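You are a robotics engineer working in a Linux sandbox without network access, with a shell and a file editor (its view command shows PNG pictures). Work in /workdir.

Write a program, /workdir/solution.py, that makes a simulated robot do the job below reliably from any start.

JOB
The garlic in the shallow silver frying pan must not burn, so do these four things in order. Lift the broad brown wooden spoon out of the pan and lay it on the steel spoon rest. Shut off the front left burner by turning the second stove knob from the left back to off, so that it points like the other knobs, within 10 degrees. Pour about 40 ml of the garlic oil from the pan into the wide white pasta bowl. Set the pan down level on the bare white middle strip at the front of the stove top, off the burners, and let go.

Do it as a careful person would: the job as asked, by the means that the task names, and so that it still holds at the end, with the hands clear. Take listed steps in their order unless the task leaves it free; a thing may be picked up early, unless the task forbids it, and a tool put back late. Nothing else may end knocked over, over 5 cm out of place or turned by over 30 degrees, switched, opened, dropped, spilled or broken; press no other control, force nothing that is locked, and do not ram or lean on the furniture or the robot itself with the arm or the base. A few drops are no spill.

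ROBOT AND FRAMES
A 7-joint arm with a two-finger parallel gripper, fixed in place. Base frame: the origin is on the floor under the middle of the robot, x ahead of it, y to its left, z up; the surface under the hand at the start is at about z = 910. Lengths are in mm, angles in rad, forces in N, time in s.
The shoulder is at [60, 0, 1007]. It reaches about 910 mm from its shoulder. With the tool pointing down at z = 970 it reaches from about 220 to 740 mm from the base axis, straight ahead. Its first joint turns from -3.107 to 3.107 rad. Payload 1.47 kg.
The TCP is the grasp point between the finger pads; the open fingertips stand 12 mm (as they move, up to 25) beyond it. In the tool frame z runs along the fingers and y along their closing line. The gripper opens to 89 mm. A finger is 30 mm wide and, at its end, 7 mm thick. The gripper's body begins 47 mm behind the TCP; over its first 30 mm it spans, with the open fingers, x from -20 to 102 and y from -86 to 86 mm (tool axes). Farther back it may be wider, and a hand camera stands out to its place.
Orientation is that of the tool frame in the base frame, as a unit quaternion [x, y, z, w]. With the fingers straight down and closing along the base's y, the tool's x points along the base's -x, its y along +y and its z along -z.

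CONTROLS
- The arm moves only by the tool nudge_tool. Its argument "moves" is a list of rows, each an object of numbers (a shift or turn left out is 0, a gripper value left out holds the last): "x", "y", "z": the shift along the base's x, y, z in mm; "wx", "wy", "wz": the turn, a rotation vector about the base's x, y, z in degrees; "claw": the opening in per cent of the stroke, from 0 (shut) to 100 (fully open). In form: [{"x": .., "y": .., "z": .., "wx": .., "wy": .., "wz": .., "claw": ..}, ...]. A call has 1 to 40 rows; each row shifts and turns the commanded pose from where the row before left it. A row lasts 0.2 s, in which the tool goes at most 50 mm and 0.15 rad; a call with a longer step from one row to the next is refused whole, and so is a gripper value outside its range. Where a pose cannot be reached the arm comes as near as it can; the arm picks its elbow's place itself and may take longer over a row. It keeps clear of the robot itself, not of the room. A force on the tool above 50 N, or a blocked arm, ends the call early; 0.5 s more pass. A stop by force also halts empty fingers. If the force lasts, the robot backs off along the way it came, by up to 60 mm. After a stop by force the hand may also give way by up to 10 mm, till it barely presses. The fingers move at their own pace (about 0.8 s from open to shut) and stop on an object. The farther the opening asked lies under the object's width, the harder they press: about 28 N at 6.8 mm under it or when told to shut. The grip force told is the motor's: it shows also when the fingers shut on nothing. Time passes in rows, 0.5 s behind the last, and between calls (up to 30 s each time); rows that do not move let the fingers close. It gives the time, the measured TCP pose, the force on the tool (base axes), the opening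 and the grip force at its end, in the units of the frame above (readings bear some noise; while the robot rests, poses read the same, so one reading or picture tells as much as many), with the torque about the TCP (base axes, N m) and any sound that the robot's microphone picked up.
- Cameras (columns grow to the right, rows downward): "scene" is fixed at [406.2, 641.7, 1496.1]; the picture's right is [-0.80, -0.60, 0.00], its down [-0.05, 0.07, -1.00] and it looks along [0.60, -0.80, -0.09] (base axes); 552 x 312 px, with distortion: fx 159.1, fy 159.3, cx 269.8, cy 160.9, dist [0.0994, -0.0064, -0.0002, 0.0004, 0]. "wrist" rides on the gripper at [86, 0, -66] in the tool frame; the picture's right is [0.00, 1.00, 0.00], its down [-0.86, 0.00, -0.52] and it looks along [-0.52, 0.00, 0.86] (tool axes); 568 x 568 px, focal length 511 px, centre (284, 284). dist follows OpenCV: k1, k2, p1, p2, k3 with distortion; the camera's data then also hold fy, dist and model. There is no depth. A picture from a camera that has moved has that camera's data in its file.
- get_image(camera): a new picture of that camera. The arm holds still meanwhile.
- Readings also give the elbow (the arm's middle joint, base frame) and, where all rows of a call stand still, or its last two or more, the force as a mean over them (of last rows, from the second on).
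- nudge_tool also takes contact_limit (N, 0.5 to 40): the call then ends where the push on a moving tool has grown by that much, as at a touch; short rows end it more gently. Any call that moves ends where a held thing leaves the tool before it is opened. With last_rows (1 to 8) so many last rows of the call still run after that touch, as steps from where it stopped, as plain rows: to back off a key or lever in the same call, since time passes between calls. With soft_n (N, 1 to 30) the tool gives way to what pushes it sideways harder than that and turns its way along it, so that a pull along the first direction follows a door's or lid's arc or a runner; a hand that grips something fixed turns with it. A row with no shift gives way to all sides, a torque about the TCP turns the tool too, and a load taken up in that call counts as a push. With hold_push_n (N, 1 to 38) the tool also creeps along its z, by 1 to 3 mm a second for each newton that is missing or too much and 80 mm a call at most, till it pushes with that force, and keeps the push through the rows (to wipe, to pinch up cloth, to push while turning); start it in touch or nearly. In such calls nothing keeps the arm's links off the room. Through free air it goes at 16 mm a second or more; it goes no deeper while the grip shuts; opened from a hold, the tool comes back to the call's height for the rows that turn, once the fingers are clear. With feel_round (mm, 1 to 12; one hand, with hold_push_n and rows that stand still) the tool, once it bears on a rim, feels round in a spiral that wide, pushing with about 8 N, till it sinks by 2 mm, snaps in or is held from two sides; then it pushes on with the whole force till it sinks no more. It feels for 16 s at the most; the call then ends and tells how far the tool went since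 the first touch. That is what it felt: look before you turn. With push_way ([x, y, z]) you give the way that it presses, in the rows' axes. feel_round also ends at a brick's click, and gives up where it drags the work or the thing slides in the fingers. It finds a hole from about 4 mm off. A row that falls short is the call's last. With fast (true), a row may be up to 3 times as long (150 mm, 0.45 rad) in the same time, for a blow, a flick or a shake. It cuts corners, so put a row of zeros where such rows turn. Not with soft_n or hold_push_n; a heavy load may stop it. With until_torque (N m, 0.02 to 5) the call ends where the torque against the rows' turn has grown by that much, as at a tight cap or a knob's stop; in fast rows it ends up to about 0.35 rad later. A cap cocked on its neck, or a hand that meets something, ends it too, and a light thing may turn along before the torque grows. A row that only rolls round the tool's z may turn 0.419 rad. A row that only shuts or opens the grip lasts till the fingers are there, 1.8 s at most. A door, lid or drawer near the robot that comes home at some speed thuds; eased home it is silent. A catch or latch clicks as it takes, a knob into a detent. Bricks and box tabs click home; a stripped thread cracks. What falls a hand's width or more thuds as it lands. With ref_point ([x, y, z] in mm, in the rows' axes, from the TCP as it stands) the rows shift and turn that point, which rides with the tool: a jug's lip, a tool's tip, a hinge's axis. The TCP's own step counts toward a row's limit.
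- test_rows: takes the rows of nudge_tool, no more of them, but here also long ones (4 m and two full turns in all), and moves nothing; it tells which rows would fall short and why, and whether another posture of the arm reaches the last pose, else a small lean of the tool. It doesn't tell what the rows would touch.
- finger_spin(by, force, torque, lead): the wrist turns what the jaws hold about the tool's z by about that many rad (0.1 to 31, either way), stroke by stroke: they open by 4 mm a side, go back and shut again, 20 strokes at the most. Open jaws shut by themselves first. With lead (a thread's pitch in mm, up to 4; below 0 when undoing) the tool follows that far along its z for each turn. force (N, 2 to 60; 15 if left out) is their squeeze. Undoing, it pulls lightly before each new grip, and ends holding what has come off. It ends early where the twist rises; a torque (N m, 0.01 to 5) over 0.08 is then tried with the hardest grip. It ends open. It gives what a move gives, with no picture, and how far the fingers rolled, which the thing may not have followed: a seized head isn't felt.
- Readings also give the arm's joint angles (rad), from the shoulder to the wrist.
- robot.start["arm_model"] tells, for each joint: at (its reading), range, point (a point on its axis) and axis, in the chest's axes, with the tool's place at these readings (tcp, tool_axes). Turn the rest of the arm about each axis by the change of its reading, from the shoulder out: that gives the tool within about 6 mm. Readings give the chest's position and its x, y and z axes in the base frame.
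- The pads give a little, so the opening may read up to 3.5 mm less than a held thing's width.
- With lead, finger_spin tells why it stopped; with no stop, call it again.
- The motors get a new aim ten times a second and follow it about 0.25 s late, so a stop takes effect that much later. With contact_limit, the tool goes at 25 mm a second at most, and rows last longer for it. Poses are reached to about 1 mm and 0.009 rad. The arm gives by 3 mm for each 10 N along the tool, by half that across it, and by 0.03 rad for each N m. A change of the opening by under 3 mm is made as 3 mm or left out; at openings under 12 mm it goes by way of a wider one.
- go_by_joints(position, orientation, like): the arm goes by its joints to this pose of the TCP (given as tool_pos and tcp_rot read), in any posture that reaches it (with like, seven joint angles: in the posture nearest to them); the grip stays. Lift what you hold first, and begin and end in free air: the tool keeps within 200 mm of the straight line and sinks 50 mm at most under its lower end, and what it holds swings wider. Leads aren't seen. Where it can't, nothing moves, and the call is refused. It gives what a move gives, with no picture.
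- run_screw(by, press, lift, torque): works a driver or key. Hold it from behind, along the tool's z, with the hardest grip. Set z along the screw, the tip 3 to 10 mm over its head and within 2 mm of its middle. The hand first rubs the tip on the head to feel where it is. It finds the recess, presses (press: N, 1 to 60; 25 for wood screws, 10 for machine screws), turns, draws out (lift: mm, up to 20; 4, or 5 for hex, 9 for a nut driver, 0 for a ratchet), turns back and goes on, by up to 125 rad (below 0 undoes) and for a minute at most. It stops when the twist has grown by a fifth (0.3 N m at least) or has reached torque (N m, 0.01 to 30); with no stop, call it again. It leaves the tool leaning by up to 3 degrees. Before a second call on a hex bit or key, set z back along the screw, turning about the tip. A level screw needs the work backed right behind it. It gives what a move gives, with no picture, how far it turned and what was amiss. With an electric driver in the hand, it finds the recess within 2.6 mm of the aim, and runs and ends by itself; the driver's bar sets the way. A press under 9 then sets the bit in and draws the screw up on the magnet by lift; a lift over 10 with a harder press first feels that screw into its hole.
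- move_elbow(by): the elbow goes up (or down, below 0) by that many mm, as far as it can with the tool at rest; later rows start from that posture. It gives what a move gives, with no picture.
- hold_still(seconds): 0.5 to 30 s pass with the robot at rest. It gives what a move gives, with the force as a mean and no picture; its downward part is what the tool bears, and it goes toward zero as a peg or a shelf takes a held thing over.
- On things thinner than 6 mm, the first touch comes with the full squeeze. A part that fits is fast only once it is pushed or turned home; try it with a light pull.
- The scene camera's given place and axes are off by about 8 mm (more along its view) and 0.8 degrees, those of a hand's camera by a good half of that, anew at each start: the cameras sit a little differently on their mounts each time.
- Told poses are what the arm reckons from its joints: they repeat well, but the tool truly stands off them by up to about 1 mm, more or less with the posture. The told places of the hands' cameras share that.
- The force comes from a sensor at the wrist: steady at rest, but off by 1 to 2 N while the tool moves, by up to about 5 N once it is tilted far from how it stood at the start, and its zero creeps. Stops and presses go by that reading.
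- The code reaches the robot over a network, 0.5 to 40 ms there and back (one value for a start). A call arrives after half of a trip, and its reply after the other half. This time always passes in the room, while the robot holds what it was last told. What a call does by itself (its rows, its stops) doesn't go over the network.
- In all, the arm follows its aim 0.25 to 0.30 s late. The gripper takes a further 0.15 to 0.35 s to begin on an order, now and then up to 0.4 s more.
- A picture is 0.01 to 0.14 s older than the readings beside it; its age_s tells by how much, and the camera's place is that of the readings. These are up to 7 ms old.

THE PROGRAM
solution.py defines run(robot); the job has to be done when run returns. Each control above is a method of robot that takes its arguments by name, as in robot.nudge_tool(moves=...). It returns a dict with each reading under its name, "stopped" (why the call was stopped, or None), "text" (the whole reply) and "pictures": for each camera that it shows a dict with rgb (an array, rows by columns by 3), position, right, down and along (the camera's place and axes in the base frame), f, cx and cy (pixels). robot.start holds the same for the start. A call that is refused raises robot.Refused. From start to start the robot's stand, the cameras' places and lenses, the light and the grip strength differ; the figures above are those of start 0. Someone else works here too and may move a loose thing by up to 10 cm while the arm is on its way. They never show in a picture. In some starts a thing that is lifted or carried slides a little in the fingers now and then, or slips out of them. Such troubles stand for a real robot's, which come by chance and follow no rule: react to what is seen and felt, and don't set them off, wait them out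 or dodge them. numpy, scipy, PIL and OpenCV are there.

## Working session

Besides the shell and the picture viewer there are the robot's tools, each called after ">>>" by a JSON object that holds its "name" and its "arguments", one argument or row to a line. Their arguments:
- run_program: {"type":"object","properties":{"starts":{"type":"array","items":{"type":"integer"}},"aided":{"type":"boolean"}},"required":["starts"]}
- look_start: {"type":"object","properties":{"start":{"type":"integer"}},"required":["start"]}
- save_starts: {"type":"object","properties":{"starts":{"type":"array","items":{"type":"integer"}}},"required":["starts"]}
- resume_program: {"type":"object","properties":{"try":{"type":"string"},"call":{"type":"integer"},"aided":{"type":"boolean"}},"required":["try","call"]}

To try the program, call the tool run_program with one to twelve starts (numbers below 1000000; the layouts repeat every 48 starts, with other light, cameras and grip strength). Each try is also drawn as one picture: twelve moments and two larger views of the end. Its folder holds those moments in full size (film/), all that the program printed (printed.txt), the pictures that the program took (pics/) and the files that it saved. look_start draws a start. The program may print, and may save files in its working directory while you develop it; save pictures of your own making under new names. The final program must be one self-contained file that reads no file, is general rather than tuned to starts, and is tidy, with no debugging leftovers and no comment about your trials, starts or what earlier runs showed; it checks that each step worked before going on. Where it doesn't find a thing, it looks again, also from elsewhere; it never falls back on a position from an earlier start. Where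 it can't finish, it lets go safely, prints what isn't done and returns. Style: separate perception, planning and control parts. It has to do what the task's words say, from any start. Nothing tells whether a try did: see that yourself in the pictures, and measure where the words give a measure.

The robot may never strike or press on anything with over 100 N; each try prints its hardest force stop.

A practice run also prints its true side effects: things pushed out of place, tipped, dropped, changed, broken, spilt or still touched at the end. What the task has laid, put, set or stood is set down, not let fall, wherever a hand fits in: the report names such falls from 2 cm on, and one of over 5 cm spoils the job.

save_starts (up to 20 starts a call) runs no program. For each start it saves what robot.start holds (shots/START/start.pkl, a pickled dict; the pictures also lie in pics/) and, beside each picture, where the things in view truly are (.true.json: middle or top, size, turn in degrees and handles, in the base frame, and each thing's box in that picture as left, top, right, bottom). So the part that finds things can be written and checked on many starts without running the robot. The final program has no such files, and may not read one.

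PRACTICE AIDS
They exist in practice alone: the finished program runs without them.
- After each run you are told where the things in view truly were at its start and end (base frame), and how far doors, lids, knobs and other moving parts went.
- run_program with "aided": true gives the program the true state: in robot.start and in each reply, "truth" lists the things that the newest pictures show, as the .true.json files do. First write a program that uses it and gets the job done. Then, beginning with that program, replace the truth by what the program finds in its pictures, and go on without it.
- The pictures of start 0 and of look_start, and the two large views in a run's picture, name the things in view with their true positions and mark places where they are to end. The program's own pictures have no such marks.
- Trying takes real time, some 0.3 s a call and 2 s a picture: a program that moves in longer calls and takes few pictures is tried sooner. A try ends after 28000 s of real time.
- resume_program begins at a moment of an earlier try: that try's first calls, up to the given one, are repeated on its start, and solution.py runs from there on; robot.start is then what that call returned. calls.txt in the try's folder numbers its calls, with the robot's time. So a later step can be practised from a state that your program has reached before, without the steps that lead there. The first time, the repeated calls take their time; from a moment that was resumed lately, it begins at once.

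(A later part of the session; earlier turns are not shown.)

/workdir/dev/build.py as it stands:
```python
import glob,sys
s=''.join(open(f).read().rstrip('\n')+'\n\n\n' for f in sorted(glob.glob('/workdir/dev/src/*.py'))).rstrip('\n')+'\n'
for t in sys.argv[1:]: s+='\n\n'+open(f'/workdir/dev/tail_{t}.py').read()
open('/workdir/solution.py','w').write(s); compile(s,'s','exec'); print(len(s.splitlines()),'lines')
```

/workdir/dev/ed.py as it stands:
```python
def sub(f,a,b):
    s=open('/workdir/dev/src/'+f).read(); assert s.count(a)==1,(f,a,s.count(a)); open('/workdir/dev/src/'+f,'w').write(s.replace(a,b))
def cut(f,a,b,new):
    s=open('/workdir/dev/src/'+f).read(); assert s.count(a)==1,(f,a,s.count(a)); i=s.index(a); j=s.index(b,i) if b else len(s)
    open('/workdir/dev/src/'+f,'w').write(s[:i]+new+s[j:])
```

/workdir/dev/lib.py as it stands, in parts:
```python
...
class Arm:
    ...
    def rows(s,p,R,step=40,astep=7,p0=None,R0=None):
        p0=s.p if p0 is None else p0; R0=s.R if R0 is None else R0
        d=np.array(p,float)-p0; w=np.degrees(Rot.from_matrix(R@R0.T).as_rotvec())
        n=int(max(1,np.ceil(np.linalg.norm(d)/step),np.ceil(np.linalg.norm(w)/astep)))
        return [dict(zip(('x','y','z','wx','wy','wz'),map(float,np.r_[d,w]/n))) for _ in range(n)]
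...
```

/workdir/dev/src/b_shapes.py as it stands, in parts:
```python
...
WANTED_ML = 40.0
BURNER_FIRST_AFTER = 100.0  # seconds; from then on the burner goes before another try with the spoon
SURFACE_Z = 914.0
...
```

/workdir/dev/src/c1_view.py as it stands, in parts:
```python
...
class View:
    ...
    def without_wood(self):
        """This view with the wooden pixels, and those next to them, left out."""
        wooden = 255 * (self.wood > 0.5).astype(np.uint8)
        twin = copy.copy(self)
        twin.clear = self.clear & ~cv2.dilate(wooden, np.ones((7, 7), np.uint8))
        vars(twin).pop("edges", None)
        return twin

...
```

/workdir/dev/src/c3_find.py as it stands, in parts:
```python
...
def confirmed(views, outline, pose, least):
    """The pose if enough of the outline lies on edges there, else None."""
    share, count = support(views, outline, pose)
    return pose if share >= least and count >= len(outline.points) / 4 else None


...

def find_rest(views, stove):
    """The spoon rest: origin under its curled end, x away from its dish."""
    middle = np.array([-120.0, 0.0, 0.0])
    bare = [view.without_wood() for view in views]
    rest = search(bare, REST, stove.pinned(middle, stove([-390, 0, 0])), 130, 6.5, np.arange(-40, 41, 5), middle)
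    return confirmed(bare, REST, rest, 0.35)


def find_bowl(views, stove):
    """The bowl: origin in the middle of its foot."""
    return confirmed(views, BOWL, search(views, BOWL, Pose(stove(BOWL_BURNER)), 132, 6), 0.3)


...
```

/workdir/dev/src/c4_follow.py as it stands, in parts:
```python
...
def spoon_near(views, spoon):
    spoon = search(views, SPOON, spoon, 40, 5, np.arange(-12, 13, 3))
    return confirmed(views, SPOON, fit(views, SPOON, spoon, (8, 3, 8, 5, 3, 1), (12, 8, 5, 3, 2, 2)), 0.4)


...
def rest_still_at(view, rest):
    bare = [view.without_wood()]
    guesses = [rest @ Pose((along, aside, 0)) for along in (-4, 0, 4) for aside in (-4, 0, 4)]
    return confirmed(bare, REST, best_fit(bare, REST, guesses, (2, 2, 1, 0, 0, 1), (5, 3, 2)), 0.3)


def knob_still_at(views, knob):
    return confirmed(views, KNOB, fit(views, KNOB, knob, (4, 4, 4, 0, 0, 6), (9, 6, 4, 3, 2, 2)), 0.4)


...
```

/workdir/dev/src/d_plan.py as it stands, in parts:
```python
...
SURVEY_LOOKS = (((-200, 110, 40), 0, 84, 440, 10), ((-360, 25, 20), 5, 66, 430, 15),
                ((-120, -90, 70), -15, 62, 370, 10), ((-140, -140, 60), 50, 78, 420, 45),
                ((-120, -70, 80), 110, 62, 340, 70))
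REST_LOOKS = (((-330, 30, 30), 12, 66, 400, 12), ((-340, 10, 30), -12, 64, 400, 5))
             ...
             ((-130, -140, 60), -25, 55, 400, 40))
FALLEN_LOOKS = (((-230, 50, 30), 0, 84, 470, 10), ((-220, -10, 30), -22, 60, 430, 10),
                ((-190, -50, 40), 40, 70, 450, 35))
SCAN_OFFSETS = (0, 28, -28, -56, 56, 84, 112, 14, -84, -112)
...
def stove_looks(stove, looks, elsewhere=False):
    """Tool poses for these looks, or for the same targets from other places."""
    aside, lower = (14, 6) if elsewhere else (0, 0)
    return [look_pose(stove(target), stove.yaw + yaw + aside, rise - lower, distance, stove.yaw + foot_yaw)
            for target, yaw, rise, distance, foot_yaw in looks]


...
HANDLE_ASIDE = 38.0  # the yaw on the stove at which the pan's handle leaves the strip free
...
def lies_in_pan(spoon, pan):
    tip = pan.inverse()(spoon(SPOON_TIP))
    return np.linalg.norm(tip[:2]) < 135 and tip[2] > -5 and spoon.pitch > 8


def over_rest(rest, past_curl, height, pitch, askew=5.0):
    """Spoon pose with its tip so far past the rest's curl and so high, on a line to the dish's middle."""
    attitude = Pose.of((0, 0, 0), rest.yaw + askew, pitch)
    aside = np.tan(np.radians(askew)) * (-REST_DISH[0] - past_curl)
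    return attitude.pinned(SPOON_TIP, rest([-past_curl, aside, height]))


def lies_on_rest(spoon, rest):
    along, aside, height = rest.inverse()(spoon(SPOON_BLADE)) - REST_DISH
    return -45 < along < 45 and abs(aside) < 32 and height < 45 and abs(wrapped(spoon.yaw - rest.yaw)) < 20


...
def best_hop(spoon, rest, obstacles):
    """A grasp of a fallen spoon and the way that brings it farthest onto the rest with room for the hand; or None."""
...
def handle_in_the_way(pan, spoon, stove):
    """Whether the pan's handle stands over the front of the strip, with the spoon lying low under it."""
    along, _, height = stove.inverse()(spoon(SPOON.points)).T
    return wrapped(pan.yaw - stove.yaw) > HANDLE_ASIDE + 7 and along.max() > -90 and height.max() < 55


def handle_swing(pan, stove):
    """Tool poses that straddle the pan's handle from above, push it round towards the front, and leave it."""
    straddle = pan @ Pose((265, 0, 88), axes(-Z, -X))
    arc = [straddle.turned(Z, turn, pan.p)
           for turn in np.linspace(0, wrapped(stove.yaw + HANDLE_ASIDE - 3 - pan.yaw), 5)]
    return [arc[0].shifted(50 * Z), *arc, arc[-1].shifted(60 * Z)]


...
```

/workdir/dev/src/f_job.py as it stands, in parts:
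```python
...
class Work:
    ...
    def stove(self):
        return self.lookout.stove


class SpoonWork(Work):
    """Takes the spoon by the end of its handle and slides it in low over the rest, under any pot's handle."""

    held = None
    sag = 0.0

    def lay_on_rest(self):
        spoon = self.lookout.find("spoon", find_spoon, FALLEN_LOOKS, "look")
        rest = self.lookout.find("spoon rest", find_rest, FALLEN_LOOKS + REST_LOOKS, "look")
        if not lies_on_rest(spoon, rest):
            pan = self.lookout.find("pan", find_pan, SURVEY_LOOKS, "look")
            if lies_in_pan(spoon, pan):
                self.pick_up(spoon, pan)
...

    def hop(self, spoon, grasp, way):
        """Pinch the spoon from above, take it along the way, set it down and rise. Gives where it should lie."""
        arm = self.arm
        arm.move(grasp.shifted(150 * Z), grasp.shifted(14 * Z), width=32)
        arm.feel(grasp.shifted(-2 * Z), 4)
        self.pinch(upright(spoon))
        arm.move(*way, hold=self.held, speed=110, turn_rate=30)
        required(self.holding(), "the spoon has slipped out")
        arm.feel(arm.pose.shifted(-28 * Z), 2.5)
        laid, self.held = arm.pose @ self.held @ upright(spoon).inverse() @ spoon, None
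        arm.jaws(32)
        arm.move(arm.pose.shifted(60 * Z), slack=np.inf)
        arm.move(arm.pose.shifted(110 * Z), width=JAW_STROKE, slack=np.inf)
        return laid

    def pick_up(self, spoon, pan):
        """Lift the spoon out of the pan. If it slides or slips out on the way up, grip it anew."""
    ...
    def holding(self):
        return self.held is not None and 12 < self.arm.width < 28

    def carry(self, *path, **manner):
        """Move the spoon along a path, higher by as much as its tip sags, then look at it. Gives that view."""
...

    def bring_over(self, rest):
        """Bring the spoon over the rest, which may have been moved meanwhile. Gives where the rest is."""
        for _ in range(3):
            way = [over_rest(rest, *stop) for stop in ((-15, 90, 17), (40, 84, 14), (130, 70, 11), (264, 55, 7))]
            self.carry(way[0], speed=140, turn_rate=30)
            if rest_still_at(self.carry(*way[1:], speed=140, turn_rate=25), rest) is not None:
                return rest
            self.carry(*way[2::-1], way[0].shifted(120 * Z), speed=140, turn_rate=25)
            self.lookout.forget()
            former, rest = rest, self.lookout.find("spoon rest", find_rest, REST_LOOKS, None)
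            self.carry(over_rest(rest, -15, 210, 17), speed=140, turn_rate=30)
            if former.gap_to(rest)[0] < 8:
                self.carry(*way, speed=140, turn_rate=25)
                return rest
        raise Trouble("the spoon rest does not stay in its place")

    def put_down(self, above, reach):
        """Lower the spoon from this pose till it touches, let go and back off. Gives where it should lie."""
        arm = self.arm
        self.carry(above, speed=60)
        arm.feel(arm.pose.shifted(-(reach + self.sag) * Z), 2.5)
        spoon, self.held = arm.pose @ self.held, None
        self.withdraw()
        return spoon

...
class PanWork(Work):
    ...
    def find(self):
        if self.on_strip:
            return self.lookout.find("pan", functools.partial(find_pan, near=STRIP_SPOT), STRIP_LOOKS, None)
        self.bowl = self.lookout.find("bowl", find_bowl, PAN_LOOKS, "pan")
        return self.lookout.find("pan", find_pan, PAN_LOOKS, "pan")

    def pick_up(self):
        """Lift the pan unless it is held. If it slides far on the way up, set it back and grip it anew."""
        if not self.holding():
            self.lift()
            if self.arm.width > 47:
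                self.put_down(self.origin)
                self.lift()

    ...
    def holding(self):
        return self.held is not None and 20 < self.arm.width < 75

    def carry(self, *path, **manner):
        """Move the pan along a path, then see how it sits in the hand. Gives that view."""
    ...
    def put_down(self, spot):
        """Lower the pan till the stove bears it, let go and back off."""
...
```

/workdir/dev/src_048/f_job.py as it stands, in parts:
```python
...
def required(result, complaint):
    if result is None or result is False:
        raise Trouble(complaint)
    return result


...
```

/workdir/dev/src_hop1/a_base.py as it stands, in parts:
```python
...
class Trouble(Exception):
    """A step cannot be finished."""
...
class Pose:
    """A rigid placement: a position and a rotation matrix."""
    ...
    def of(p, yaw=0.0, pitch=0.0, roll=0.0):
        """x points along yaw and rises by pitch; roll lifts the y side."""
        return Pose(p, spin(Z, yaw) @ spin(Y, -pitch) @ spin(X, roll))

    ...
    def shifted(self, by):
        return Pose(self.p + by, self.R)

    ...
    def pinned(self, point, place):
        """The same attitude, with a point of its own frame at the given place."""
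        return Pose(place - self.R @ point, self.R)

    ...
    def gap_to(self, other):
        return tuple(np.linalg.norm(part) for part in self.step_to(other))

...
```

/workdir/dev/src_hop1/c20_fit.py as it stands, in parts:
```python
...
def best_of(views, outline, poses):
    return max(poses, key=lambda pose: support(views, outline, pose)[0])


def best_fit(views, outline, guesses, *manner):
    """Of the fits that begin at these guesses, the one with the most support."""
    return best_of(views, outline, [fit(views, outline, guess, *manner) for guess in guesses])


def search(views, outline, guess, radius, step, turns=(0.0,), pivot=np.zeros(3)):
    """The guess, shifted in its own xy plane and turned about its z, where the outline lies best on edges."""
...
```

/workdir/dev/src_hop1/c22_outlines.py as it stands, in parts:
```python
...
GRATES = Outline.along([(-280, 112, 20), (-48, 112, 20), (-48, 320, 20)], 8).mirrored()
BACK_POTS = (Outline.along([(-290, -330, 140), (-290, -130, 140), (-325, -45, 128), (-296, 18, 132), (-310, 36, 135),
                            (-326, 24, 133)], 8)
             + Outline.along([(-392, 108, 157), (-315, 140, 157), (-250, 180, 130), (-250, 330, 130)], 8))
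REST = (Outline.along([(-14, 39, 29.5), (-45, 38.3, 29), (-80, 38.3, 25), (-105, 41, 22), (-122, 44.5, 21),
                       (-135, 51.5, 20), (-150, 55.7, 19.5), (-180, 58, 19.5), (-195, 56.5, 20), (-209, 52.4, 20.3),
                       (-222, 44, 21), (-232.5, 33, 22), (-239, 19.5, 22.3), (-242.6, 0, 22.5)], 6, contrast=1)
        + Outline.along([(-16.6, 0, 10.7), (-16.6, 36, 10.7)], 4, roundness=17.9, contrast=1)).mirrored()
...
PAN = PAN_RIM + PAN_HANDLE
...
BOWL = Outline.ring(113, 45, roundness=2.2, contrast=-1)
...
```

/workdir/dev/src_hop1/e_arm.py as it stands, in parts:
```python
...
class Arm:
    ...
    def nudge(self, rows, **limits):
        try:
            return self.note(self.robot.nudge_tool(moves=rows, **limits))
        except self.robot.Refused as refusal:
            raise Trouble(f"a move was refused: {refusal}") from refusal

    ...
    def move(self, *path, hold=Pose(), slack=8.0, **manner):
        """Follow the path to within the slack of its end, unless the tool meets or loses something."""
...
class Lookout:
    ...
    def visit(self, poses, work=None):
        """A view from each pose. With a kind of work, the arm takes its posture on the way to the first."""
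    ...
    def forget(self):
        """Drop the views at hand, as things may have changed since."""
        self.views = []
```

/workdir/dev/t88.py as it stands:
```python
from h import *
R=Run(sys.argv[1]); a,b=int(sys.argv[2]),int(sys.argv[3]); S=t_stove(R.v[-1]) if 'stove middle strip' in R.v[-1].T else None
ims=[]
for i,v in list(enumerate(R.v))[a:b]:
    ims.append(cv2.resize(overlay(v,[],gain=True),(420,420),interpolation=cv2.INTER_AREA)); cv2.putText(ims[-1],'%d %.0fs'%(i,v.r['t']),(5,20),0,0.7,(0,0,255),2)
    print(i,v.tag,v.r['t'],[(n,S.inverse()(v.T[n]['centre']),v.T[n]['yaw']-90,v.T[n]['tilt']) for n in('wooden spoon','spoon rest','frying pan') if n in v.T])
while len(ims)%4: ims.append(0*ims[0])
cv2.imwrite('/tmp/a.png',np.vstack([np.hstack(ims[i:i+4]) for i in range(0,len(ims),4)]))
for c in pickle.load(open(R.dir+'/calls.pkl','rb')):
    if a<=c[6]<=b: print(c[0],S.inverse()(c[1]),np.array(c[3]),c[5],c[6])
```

View /tmp/a.png

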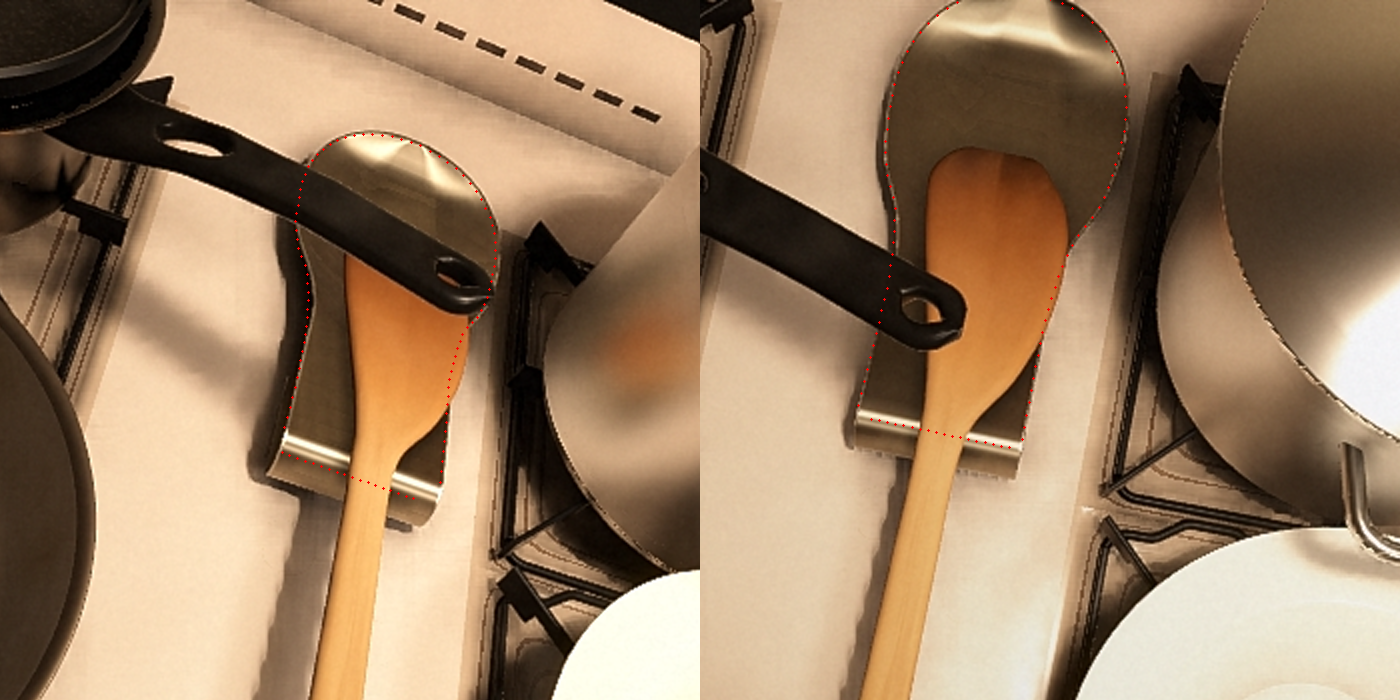

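```bash
cd /workdir/dev; grep -h rest_still_at ../runs/06[1-5]*/log.txt | awk '{print $5}' | cut -d/ -f1 | sort | tr '\n' ' '; python3 - <<'E'
from ed import *
cut('c3_find.py','def find_rest','def find_bowl','''def refit_rest(bare_views, rest):
    guesses = [rest @ Pose((along, aside, 0)) for along in (-4, 0, 4) for aside in (-4, 0, 4)]
    return best_fit(bare_views, REST, guesses, (2, 2, 1, 0, 0, 1), (5, 3, 2))


def find_rest(views, stove, last_seen=None):
    """The spoon rest: origin under its curled end, x away from its dish."""
    middle = np.array([-120.0, 0.0, 0.0])
    bare = [view.without_wood() for view in views]
    rest = search(bare, REST, stove.pinned(middle, stove([-390, 0, 0])), 130, 6.5, np.arange(-40, 41, 5), middle)
    if last_seen is not None:
        rest = best_of(bare, REST, [rest, refit_rest(bare, last_seen)])
    return confirmed(bare, REST, rest, 0.35)


''')
cut('c4_follow.py','''    guesses = [rest @ Pose((along''','def knob_still_at','''    return confirmed(bare, REST, refit_rest(bare, rest), 0.3)


''')
sub('d_plan.py','(((-230, 50, 30), 0, 84, 470, 10), ((-220, -10, 30), -22, 60, 430, 10),\n                ((-190, -50, 40), 40, 70, 450, 35))','(((-260, 50, 30), 0, 84, 500, 10), ((-220, -10, 30), -22, 60, 430, 10),\n                ((-190, -50, 40), 40, 70, 450, 35))')
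cut('f_job.py','''    held = None
    sag = 0.0''','''    def hop(''','''    held = rest = None
    sag = 0.0

    def lay_on_rest(self):
        spoon = self.lookout.find("spoon", find_spoon, FALLEN_LOOKS, "look")
        self.locate_rest("look")
        if not lies_on_rest(spoon, self.rest):
            pan = self.lookout.find("pan", find_pan, SURVEY_LOOKS, "look")
            if lies_in_pan(spoon, pan):
                self.pick_up(spoon, pan)
                self.bring_over()
                spoon = self.look_again(self.put_down(over_rest(self.rest, 264, 32, 3), 23), REST_LOOKS[:1])
            else:
                spoon = self.fetch(spoon, pan)
            required(bool(lies_on_rest(spoon, self.rest)), "the spoon is not on its rest")
        return "the spoon lies on its rest"

    def locate_rest(self, work=None):
        self.rest = self.lookout.find("spoon rest", functools.partial(find_rest, last_seen=self.rest), REST_LOOKS, work)

    def look_again(self, spoon, looks):
        """See where the rest and the spoon are now that the hand has let go. Gives the spoon's pose."""
        views = self.lookout.views = self.lookout.visit(stove_looks(self.stove, looks))
        self.locate_rest()
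        return required(spoon_near(views, spoon), "the spoon is not where it was laid")

    def fetch(self, spoon, pan):
        """Bring a spoon that has fallen onto the rest in low hops, gripping it farther out each time."""
        bowl = self.lookout.find("bowl", find_bowl, SURVEY_LOOKS, "look")
        for _ in range(4):
            if lies_on_rest(spoon, self.rest) or self.arm.time > self.until:
                break
            if handle_in_the_way(pan, spoon, self.stove):
                above, *swing = handle_swing(pan, self.stove)
                self.arm.move(above, width=45)
                self.arm.move(*swing, speed=110)
                pan = Pose.of(pan.p, self.stove.yaw + HANDLE_ASIDE)
            obstacles = np.vstack([pan(PAN.points), bowl(BOWL.points), self.stove((GRATES + BACK_POTS).points)])
            grasp, way = required(best_hop(spoon, self.rest, obstacles), "the spoon lies where the hand has no room")
            spoon = self.look_again(self.hop(spoon, grasp, way), REST_LOOKS[:1] + FALLEN_LOOKS[:1])
        return spoon

''')
cut('f_job.py','    def bring_over(self, rest):','    def put_down(self, above','''    def bring_over(self):
        """Bring the spoon over the rest, which may have been moved meanwhile."""
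        for _ in range(3):
            rest = self.rest
            way = [over_rest(rest, *stop) for stop in ((-15, 90, 17), (40, 84, 14), (130, 70, 11), (264, 55, 7))]
            self.carry(way[0], speed=140, turn_rate=30)
            if rest_still_at(self.carry(*way[1:], speed=140, turn_rate=25), rest) is not None:
                return
            self.carry(*way[2::-1], way[0].shifted(120 * Z), speed=140, turn_rate=25)
            self.lookout.forget()
            self.locate_rest()
            self.carry(over_rest(self.rest, -15, 210, 17), speed=140, turn_rate=30)
            if rest.gap_to(self.rest)[0] < 8:
                self.carry(*way, speed=140, turn_rate=25)
                return
        raise Trouble("the spoon rest does not stay in its place")

''')
E
python3 build.py cont cont2 log
```

```text
0.41 0.42 0.42 0.44 0.46 0.47 0.48 0.49 0.49 0.51 0.51 0.51 0.52 0.53 0.53 0.55 0.55 0.55 0.56 0.56 0.57 0.59 0.60 0.60 0.61 0.61 0.61 0.62 0.63 0.64 0.68 0.68 0.69 0.74 1595 lines
```

>>> {"name": "resume_program", "arguments": {
  "try": "065_start136",
  "call": 26,
  "aided": true
}}

```text
start 136: the program ran to its end; ended at 95 s after 35 calls; force stops 0; side effects: none; picture: runs/076_start136/film.png
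truly, at the start (base frame, mm): wooden spoon middle [419.0, -502.0, 985.0], turned 147.0 degrees; spoon rest middle [302.0, -761.0, 930.0], turned -91.0 degrees; front left burner knob middle [535.0, -353.0, 838.0], turned to 90.0 degrees (shut 0.0, open 165.0); frying pan middle [458.0, -479.0, 978.0], turned 152.0 degrees; pasta bowl middle [112.0, -519.0, 956.0], turned 180.0 degrees; stove middle strip top [331.0, -485.0, 914.0], turned 180.0 degrees; hood light knob middle [100.0, -471.0, 1655.0], turned to 90.0 degrees (shut 0.0, open 90.0)
truly, at the end (base frame, mm): wooden spoon middle [298.0, -714.0, 943.0], turned 90.0 degrees; spoon rest middle [302.0, -761.0, 930.0], turned -91.0 degrees; front left burner knob middle [535.0, -353.0, 838.0], turned to 90.0 degrees (shut 0.0, open 165.0); frying pan middle [483.0, -445.0, 978.0], turned 127.0 degrees; pasta bowl middle [112.0, -519.0, 956.0], turned 180.0 degrees; stove middle strip top [331.0, -485.0, 914.0], turned 180.0 degrees; hood light knob middle [100.0, -471.0, 1655.0], turned to 90.0 degrees (shut 0.0, open 90.0); stock pot lid middle [112.0, -749.0, 1094.0], turned -90.0 degrees; stock pot middle [112.0, -749.0, 1003.0], turned -90.0 degrees; burner grate middle [112.0, -523.0, 922.0], turned 180.0 degrees
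truly, parts that move: front left burner knob turns from 0 (shut) to 165 (open) degrees: 90 at the start, 90 to 90 on the way, 90 at the end; hood light knob turns from 0 (shut) to 90 (open) degrees: 90 at the start, 90 to 90 on the way, 90 at the end; oven knob turns from 0 (shut) to 265 (open) degrees: 0 at the start, 0 to 0 on the way, 0 at the end; front right burner knob turns from 0 (shut) to 165 (open) degrees: 0 at the start, 0 to 0 on the way, 0 at the end; back right burner knob turns from 0 (shut) to 165 (open) degrees: 0 at the start, 0 to 0 on the way, 0 at the end; back left burner knob turns from 0 (shut) to 165 (open) degrees: 0 at the start, 0 to 0 on the way, 0 at the end
Trouble: slipped
Done: the spoon lies on its rest
95.0
```

```bash
cd /workdir/dev; cat > tail_drop.py <<'E'
_PLAN={(0,0):(2,0.45),(0,2):(2,0.95),(1,0):(2,0.7),(2,1):(3,0.35),(1,1):(2,0.25)}
_init=SpoonWork.__init__
def _new(spoon,arm,lookout):
    _init(spoon,arm,lookout)
    if not isinstance(spoon,SpoonWork): return
    which,share=_PLAN[int(round((lookout.stove.p[0]-281)/50)),int(round((-307-lookout.stove.p[1])/50))]
    state=dict(n=0); nudge=arm.nudge
    def dropping(rows,**k):
        if spoon.holding() and state['n']<which:
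            state['n']+=1
            if state['n']==which:
                nudge(rows[:int(len(rows)*share)]); nudge([{'claw':34}])
                print('dropped at',which,share,arm.pose.p.round(),arm.time); return 'the held thing left the tool'
        return nudge(rows,**k)
    arm.nudge=dropping
SpoonWork.__init__=_new
E
sed -i 's/BURNER_FIRST_AFTER = 100.0/BURNER_FIRST_AFTER = 102.0/' src/b_shapes.py; python3 build.py drop log
```

```text
1597 lines
```

>>> {"name": "run_program", "arguments": {
  "starts": [140,144,145,146,147],
  "aided": true
}}

```text
start 140: the program ran to its end; ended at 221 s after 150 calls; force stops 0; side effects: none; picture: runs/077_start140/film.png
truly, at the start (base frame, mm): wooden spoon middle [419.0, -502.0, 985.0], turned 147.0 degrees; spoon rest middle [302.0, -761.0, 930.0], turned -91.0 degrees; front left burner knob middle [535.0, -353.0, 838.0], turned to 90.0 degrees (shut 0.0, open 165.0); frying pan middle [458.0, -479.0, 978.0], turned 152.0 degrees; pasta bowl middle [112.0, -519.0, 956.0], turned 180.0 degrees; stove middle strip top [331.0, -485.0, 914.0], turned 180.0 degrees; oven knob middle [333.0, -353.0, 838.0], turned to 0.0 degrees (shut 0.0, open 265.0)
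truly, at the end (base frame, mm): wooden spoon middle [290.0, -741.0, 944.0], turned 96.0 degrees; spoon rest middle [302.0, -761.0, 930.0], turned -91.0 degrees; front left burner knob middle [535.0, -353.0, 838.0], turned to -0.0 degrees (shut 0.0, open 165.0); frying pan middle [277.0, -376.0, 958.0], turned 121.0 degrees; pasta bowl middle [112.0, -519.0, 956.0], turned 180.0 degrees; stove middle strip top [331.0, -485.0, 914.0], turned 180.0 degrees; oven knob middle [333.0, -353.0, 838.0], turned to 0.0 degrees (shut 0.0, open 265.0)
truly, parts that move: front left burner knob turns from 0 (shut) to 165 (open) degrees: 90 at the start, -0 to 90.4 on the way, -0 at the end; oven knob turns from 0 (shut) to 265 (open) degrees: 0 at the start, 0 to 0 on the way, 0 at the end; hood light knob turns from 0 (shut) to 90 (open) degrees: 90 at the start, 90 to 90 on the way, 90 at the end; back left burner knob turns from 0 (shut) to 165 (open) degrees: 0 at the start, 0 to 0 on the way, 0 at the end; front right burner knob turns from 0 (shut) to 165 (open) degrees: 0 at the start, 0 to 0 on the way, 0 at the end; back right burner knob turns from 0 (shut) to 165 (open) degrees: 0 at the start, 0 to 0 on the way, 0 at the end; oven door turns from 0 (shut) to 88 (open) degrees: -0 at the start, -0 to -0 on the way, -0 at the end
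dropped at 2 0.25 [ 287. -425. 1097.] 37.8
Trouble: the held thing left the tool
Done: the spoon lies on its rest
Done: the knob points 2 degrees from off
Done: the bowl holds about 39 ml
Done: the pan stands on the strip

start 144: the program ran to its end; ended at 260 s after 162 calls; force stops 0; side effects: none; picture: runs/077_start144/film.png
truly, at the start (base frame, mm): wooden spoon middle [369.0, -452.0, 985.0], turned 147.0 degrees; spoon rest middle [252.0, -711.0, 930.0], turned -91.0 degrees; front left burner knob middle [485.0, -303.0, 838.0], turned to 90.0 degrees (shut 0.0, open 165.0); frying pan middle [408.0, -429.0, 978.0], turned 152.0 degrees; pasta bowl middle [62.0, -469.0, 956.0], turned 180.0 degrees; stove middle strip top [281.0, -435.0, 914.0], turned 180.0 degrees; burner grate middle [62.0, -472.0, 922.0], turned 180.0 degrees; stock pot lid middle [62.0, -699.0, 1094.0], turned -90.0 degrees; front right burner knob middle [81.0, -303.0, 838.0], turned to 0.0 degrees (shut 0.0, open 165.0); stock pot middle [62.0, -699.0, 1003.0], turned -90.0 degrees; burner grate middle [62.0, -696.0, 922.0], turned 0.0 degrees
truly, at the end (base frame, mm): wooden spoon middle [237.0, -698.0, 944.0], turned 98.0 degrees; spoon rest middle [252.0, -711.0, 930.0], turned -91.0 degrees; front left burner knob middle [485.0, -303.0, 838.0], turned to -0.0 degrees (shut 0.0, open 165.0); frying pan middle [226.0, -335.0, 958.0], turned 122.0 degrees; pasta bowl middle [62.0, -469.0, 956.0], turned 180.0 degrees; stove middle strip top [281.0, -435.0, 914.0], turned 180.0 degrees; oven knob middle [283.0, -303.0, 838.0], turned to 0.0 degrees (shut 0.0, open 265.0)
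truly, parts that move: front left burner knob turns from 0 (shut) to 165 (open) degrees: 90 at the start, -0 to 91.9 on the way, -0 at the end; front right burner knob turns from 0 (shut) to 165 (open) degrees: 0 at the start, 0 to 0 on the way, 0 at the end; oven knob turns from 0 (shut) to 265 (open) degrees: 0 at the start, 0 to 0 on the way, 0 at the end; back left burner knob turns from 0 (shut) to 165 (open) degrees: 0 at the start, 0 to 0 on the way, 0 at the end; oven door turns from 0 (shut) to 88 (open) degrees: -0 at the start, -0 to -0 on the way, -0 at the end; back right burner knob turns from 0 (shut) to 165 (open) degrees: 0 at the start, 0 to 0 on the way, 0 at the end
dropped at 2 0.45 [ 222. -342. 1095.] 39.9
Trouble: the held thing left the tool
Done: the spoon lies on its rest
Done: the knob points 2 degrees from off
Trouble: stopped in row 5: the held thing left the tool; the commanded pose is now the measured one
Done: the bowl holds about 40 ml
Done: the pan stands on the strip

start 145: the program ran to its end; ended at 102 s after 70 calls; force stops 0; side effects: wooden spoon was dropped, not set down; wooden spoon was let fall 6 cm into its place; picture: runs/077_start145/film.png
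truly, at the start (base frame, mm): wooden spoon middle [369.0, -552.0, 985.0], turned 147.0 degrees; spoon rest middle [252.0, -811.0, 930.0], turned -91.0 degrees; front left burner knob middle [485.0, -403.0, 838.0], turned to 90.0 degrees (shut 0.0, open 165.0); frying pan middle [408.0, -529.0, 978.0], turned 152.0 degrees; pasta bowl middle [62.0, -569.0, 956.0], turned 180.0 degrees; stove middle strip top [281.0, -535.0, 914.0], turned 180.0 degrees
truly, at the end (base frame, mm): wooden spoon middle [212.0, -522.0, 981.0], turned 97.0 degrees; spoon rest middle [252.0, -811.0, 930.0], turned -91.0 degrees; front left burner knob middle [485.0, -403.0, 838.0], turned to -0.0 degrees (shut 0.0, open 165.0); frying pan middle [408.0, -529.0, 978.0], turned 152.0 degrees; pasta bowl middle [62.0, -569.0, 956.0], turned 180.0 degrees; stove middle strip top [281.0, -535.0, 914.0], turned 180.0 degrees; burner grate middle [62.0, -572.0, 922.0], turned 180.0 degrees; stock pot lid middle [62.0, -799.0, 1094.0], turned -90.0 degrees; hood light knob middle [50.0, -521.0, 1655.0], turned to 90.0 degrees (shut 0.0, open 90.0); oven knob middle [283.0, -403.0, 838.0], turned to 0.0 degrees (shut 0.0, open 265.0); burner grate middle [500.0, -572.0, 922.0], turned 180.0 degrees
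truly, parts that move: front left burner knob turns from 0 (shut) to 165 (open) degrees: 90 at the start, -0 to 91.7 on the way, -0 at the end; hood light knob turns from 0 (shut) to 90 (open) degrees: 90 at the start, 90 to 90 on the way, 90 at the end; oven knob turns from 0 (shut) to 265 (open) degrees: 0 at the start, 0 to 0 on the way, 0 at the end; back left burner knob turns from 0 (shut) to 165 (open) degrees: 0 at the start, 0 to 0 on the way, 0 at the end; front right burner knob turns from 0 (shut) to 165 (open) degrees: 0 at the start, 0 to 0 on the way, 0 at the end; back right burner knob turns from 0 (shut) to 165 (open) degrees: 0 at the start, 0 to 0 on the way, 0 at the end; oven door turns from 0 (shut) to 88 (open) degrees: -0 at the start, -0 to -0 on the way, -0 at the end
dropped at 2 0.95 [ 214. -404. 1092.] 41.1
Trouble: the held thing left the tool
Trouble: the spoon lies where the hand has no room
Trouble: the spoon lies where the hand has no room
Done: the knob points 2 degrees from off
Trouble: the spoon lies where the hand has no room
Trouble: the spoon lies where the hand has no room
Not done: laying the spoon on its rest
Not done: pouring the oil
Not done: setting the pan on the strip

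start 146: the program ran to its end; ended at 175 s after 122 calls; force stops 0; side effects: wooden spoon was dropped, not set down; wooden spoon was let fall 13 cm into its place; picture: runs/077_start146/film.png
truly, at the start (base frame, mm): wooden spoon middle [419.0, -452.0, 985.0], turned 147.0 degrees; spoon rest middle [302.0, -711.0, 930.0], turned -91.0 degrees; front left burner knob middle [535.0, -303.0, 838.0], turned to 90.0 degrees (shut 0.0, open 165.0); frying pan middle [458.0, -429.0, 978.0], turned 152.0 degrees; pasta bowl middle [112.0, -469.0, 956.0], turned 180.0 degrees; stove middle strip top [331.0, -435.0, 914.0], turned 180.0 degrees; oven knob middle [333.0, -303.0, 838.0], turned to 0.0 degrees (shut 0.0, open 265.0)
truly, at the end (base frame, mm): wooden spoon middle [269.0, -443.0, 919.0], turned 119.0 degrees; spoon rest middle [302.0, -711.0, 930.0], turned -91.0 degrees; front left burner knob middle [535.0, -303.0, 838.0], turned to -0.0 degrees (shut 0.0, open 165.0); frying pan middle [483.0, -395.0, 978.0], turned 126.0 degrees; pasta bowl middle [110.0, -470.0, 956.0], turned -180.0 degrees; stove middle strip top [331.0, -435.0, 914.0], turned 180.0 degrees; burner grate middle [110.0, -474.0, 922.0], turned -180.0 degrees; stock pot lid middle [112.0, -699.0, 1094.0], turned -90.0 degrees; stock pot middle [112.0, -699.0, 1003.0], turned -90.0 degrees; oven knob middle [333.0, -303.0, 838.0], turned to 0.0 degrees (shut 0.0, open 265.0); burner grate middle [550.0, -473.0, 922.0], turned 180.0 degrees; burner grate middle [112.0, -696.0, 922.0], turned 0.0 degrees; front right burner knob middle [131.0, -303.0, 838.0], turned to 0.0 degrees (shut 0.0, open 165.0); saucepan middle [474.0, -684.0, 993.0], turned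 154.0 degrees; cast iron griddle middle [602.0, -700.0, 1027.0], turned 30.0 degrees
truly, parts that move: front left burner knob turns from 0 (shut) to 165 (open) degrees: 90 at the start, -0 to 90 on the way, -0 at the end; oven knob turns from 0 (shut) to 265 (open) degrees: 0 at the start, 0 to 0 on the way, 0 at the end; back left burner knob turns from 0 (shut) to 165 (open) degrees: 0 at the start, 0 to 0 on the way, 0 at the end; front right burner knob turns from 0 (shut) to 165 (open) degrees: 0 at the start, 0 to 0 on the way, 0 at the end; oven door turns from 0 (shut) to 88 (open) degrees: -0 at the start, -0 to -0 on the way, -0 at the end
dropped at 2 0.7 [ 268. -320. 1094.] 39.9
Trouble: the held thing left the tool
Trouble: the fingers missed the spoon
Trouble: the fingers missed the spoon
Done: the knob points 1 degrees from off
Trouble: the fingers missed the spoon
Trouble: the spoon lies where the hand has no room
Not done: laying the spoon on its rest
Not done: pouring the oil
Not done: setting the pan on the strip

start 147: the program ran to its end; ended at 220 s after 147 calls; force stops 0; side effects: none; picture: runs/077_start147/film.png
truly, at the start (base frame, mm): wooden spoon middle [469.0, -502.0, 985.0], turned 147.0 degrees; spoon rest middle [352.0, -761.0, 930.0], turned -91.0 degrees; front left burner knob middle [585.0, -353.0, 838.0], turned to 90.0 degrees (shut 0.0, open 165.0); frying pan middle [508.0, -479.0, 978.0], turned 152.0 degrees; pasta bowl middle [162.0, -519.0, 956.0], turned 180.0 degrees; stove middle strip top [381.0, -485.0, 914.0], turned 180.0 degrees; burner grate middle [162.0, -523.0, 922.0], turned 180.0 degrees; front right burner knob middle [181.0, -353.0, 838.0], turned to 0.0 degrees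 (shut 0.0, open 165.0); back right burner knob middle [81.0, -353.0, 838.0], turned to 0.0 degrees (shut 0.0, open 165.0); oven knob middle [383.0, -353.0, 838.0], turned to 0.0 degrees (shut 0.0, open 265.0)
truly, at the end (base frame, mm): wooden spoon middle [345.0, -738.0, 943.0], turned 95.0 degrees; spoon rest middle [354.0, -784.0, 930.0], turned -89.0 degrees; front left burner knob middle [585.0, -353.0, 838.0], turned to -0.0 degrees (shut 0.0, open 165.0); frying pan middle [331.0, -375.0, 958.0], turned 122.0 degrees; pasta bowl middle [162.0, -519.0, 956.0], turned 180.0 degrees; stove middle strip top [381.0, -485.0, 914.0], turned 180.0 degrees; oven knob middle [383.0, -353.0, 838.0], turned to 0.0 degrees (shut 0.0, open 265.0)
truly, parts that move: front left burner knob turns from 0 (shut) to 165 (open) degrees: 90 at the start, -0 to 91 on the way, -0 at the end; front right burner knob turns from 0 (shut) to 165 (open) degrees: 0 at the start, 0 to 0 on the way, 0 at the end; back right burner knob turns from 0 (shut) to 165 (open) degrees: 0 at the start, 0 to 0 on the way, 0 at the end; oven knob turns from 0 (shut) to 265 (open) degrees: 0 at the start, 0 to 0 on the way, 0 at the end; back left burner knob turns from 0 (shut) to 165 (open) degrees: 0 at the start, 0 to 0 on the way, 0 at the end; oven door turns from 0 (shut) to 88 (open) degrees: -0 at the start, -0 to -0 on the way, -0 at the end
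dropped at 3 0.35 [ 320. -435. 1060.] 42.3
Trouble: the held thing left the tool
Done: the spoon lies on its rest
Done: the knob points 1 degrees from off
Done: the bowl holds about 40 ml
Done: the pan stands on the strip
```

```bash
cd /workdir/dev; grep -v "pan_in_hand\|find_bowl" ../runs/077_start146/log.txt | cut -c1-140 | sed -n 8,40p; python3 t88.py 077_start146 9 17 | cut -c1-200 | head -40
```

```text
36.0 #8 spoon_sag SPOON 0.83/0.55 69 OK [ 422.  -449.1 1049. ] 160.7 21.9 22.0 w 21.6 fz -0.6
36.0 spoon_sag 0.7 []
39.9 SOUND ['heard: thud']
52.2 #11 find_spoon SPOON 0.72/0.45 458 OK [ 287.5 -429.3  919. ] 125.2 -0.4 2.2 w 88.8 fz -0.2
52.2 #11 find_rest REST 0.70/0.35 318 OK [ 304.6 -591.2  914.3] 89.2 0.0 0.0 w 88.8 fz -0.2
52.2 #11 find_pan PAN_RIM 0.76/0.33 211 OK [ 549.4 -478.7  933.5] 151.8 0.0 0.0 w 88.8 fz -0.2
63.8 STOP stopped in row 4: the force on the tool changed by as much as was aske [-0.1  1.1  1.2]
78.4 #14 find_spoon SPOON 0.78/0.45 462 OK [ 283.6 -434.1  919.9] 124.4 0.2 1.5 w 88.8 fz -0.1
78.4 #14 find_rest REST 0.65/0.35 318 OK [ 304.4 -592.4  914. ] 89.2 0.0 0.0 w 88.8 fz -0.1
90.0 #19 find_pan PAN_RIM 0.88/0.33 407 OK [ 543.9 -478.7  934.1] 126.6 0.0 0.0 w 88.8 fz -0.1
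96.0 STOP stopped in row 4: the force on the tool changed by as much as was aske [0.6 1.1 1.1]
110.5 #21 find_knob KNOB 0.77/0.40 64 OK [ 534.8 -308.5  839.3] -0.0 0.6 90.0 w 88.8 fz -0.4
112.5 #22 knob_still_at KNOB 0.74/0.40 128 OK [ 534.7 -307.4  839.2] -0.0 1.1 90.0 w 27.2 fz -0.5
121.3 STOP stopped in row 19: the torque grew by the amount asked; the commanded  [-0.4  3.  -0.4]
124.0 #23 find_knob KNOB 0.70/0.40 64 OK [ 535.1 -304.3  840.4] -0.0 88.7 90.0 w 31.7 fz -0.6
134.3 #26 find_spoon SPOON 0.74/0.45 462 OK [ 278.1 -438.2  919.2] 121.2 0.2 1.3 w 88.3 fz -0.1
134.3 #26 find_rest REST 0.69/0.35 318 OK [ 304.5 -593.   913.6] 89.2 0.0 0.0 w 88.3 fz -0.1
144.9 #31 find_pan PAN_RIM 0.85/0.33 405 OK [ 544.  -478.7  934.2] 126.5 0.0 0.0 w 88.3 fz -0.2
150.7 STOP stopped in row 4: the force on the tool changed by as much as was aske [0.5 0.6 0.3]
164.2 #34 find_spoon SPOON 0.75/0.45 462 OK [ 274.1 -442.3  919.5] 118.5 -0.0 0.2 w 88.8 fz -0.1
164.2 #34 find_rest REST 0.71/0.35 318 OK [ 304.3 -591.3  914.2] 89.3 0.0 0.0 w 88.8 fz -0.1
174.9 #39 find_pan PAN_RIM 0.83/0.33 406 OK [ 543.8 -478.4  934.2] 126.6 0.0 0.0 w 88.8 fz -0.3
174.9 joints [-1.4 -1.  -1.1  1.2 -2.   0.4 -1.1] [0.9 0.9 0.9 2.6 0.8 2.  2.7]
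9 visit<find 47.3 [('wooden spoon', array([-124.,   48.,    5.]), 35.0, 4), ('spoon rest', array([-404.,   29.,   16.]), -181.0, 0), ('frying pan', array([-122., -127.,   64.]), 62.0, 0)]
10 visit<find 50.2 [('wooden spoon', array([-124.,   48.,    5.]), 35.0, 4), ('spoon rest', array([-404.,   29.,   16.]), -181.0, 0), ('frying pan', array([-122., -127.,   64.]), 62.0, 0)]
11 visit<find 52.2 [('wooden spoon', array([-124.,   48.,    5.]), 35.0, 4), ('spoon rest', array([-404.,   29.,   16.]), -181.0, 0), ('frying pan', array([-122., -127.,   64.]), 62.0, 0)]
12 visit<find 74.3 [('wooden spoon', array([-128.,   52.,    5.]), 35.0, 4), ('spoon rest', array([-404.,   29.,   16.]), -181.0, 0), ('frying pan', array([ -88., -152.,   64.]), 36.0, 0)]
13 visit<find 76.5 [('wooden spoon', array([-128.,   52.,    5.]), 35.0, 4), ('spoon rest', array([-404.,   29.,   16.]), -181.0, 0), ('frying pan', array([ -88., -152.,   64.]), 36.0, 0)]
14 visit<find 78.4 [('wooden spoon', array([-128.,   52.,    5.]), 35.0, 4), ('spoon rest', array([-404.,   29.,   16.]), -181.0, 0), ('frying pan', array([ -88., -152.,   64.]), 36.0, 0)]
15 visit<find 81.0 [('wooden spoon', array([-128.,   52.,    5.]), 35.0, 4), ('spoon rest', array([-404.,   29.,   16.]), -181.0, 0), ('frying pan', array([ -88., -152.,   64.]), 36.0, 0)]
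16 visit<find 82.8 [('wooden spoon', array([-128.,   52.,    5.]), 35.0, 4), ('spoon rest', array([-404.,   29.,   16.]), -181.0, 0), ('frying pan', array([ -88., -152.,   64.]), 36.0, 0)]
38.7 [-13.4  63.3 179.4] [ 0.2  0.6 -0.7] 21.6 9
39.9 [-13.5  63.  179.7] [0.5 0.6 0. ] 30.4 9
41.0 [-13.5  63.1 179.7] [0.6 0.8 0.1] 41.6 9
42.7 [ 21.9  78.6 257.7] [0.2 0.6 0.2] 41.6 9
44.6 [ 62.1  77.7 318.3] [ 0.5  0.6 -0.2] 88.8 9
47.3 [-180.2   55.8  421.3] [0.5 1.1 0. ] 88.8 9
50.2 [-34.9 -60.6 297.9] [ 0.8  1.6 -0.2] 88.8 10
52.2 [-69.2  46.7 352. ] [ 0.7  0.6 -0.2] 88.8 11
56.0 [-46.   15.4 158.4] [0.3 0.2 0.1] 44.8 12
59.4 [ 45.7 -66.8 167.1] [0.3 0.3 0. ] 44.8 12
62.4 [-89.   60.8  41.2] [0.8 0.7 0.1] 31.7 12
63.8 [-88.2  59.6  32.4] [-0.1  1.1  1.2] 31.7 12
65.3 [-89.1  59.5  35.4] [0.  1.5 5.2] 0.0 12
67.1 [-88.9  59.6  35.5] [ 0.7  0.7 -0.1] 41.9 12
68.8 [-74.1  44.4 117.2] [0.5 0.8 0. ] 41.9 12
70.3 [-33.7  44.2 179.9] [0.5 0.6 0. ] 88.8 12
72.1 [-34.1  43.9 309.6] [0.6 0.7 0.1] 88.8 12
74.3 [-180.6   56.   421.8] [ 0.8  1.1 -0.1] 88.8 12
76.5 [-33.8 -60.4 297.5] [ 0.7  1.8 -0.2] 88.8 13
78.4 [-68.9  46.6 352. ] [ 0.7  0.7 -0.1] 88.8 14
81.0 [-126.5  116.2  371.5] [0.6 0.8 0.1] 88.8 15
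82.8 [-193.    46.   303.4] [ 0.7  1.3 -0.3] 88.8 16
85.9 [  34.  -112.5  290.1] [ 0.8  1.3 -0.3] 88.8 17
```

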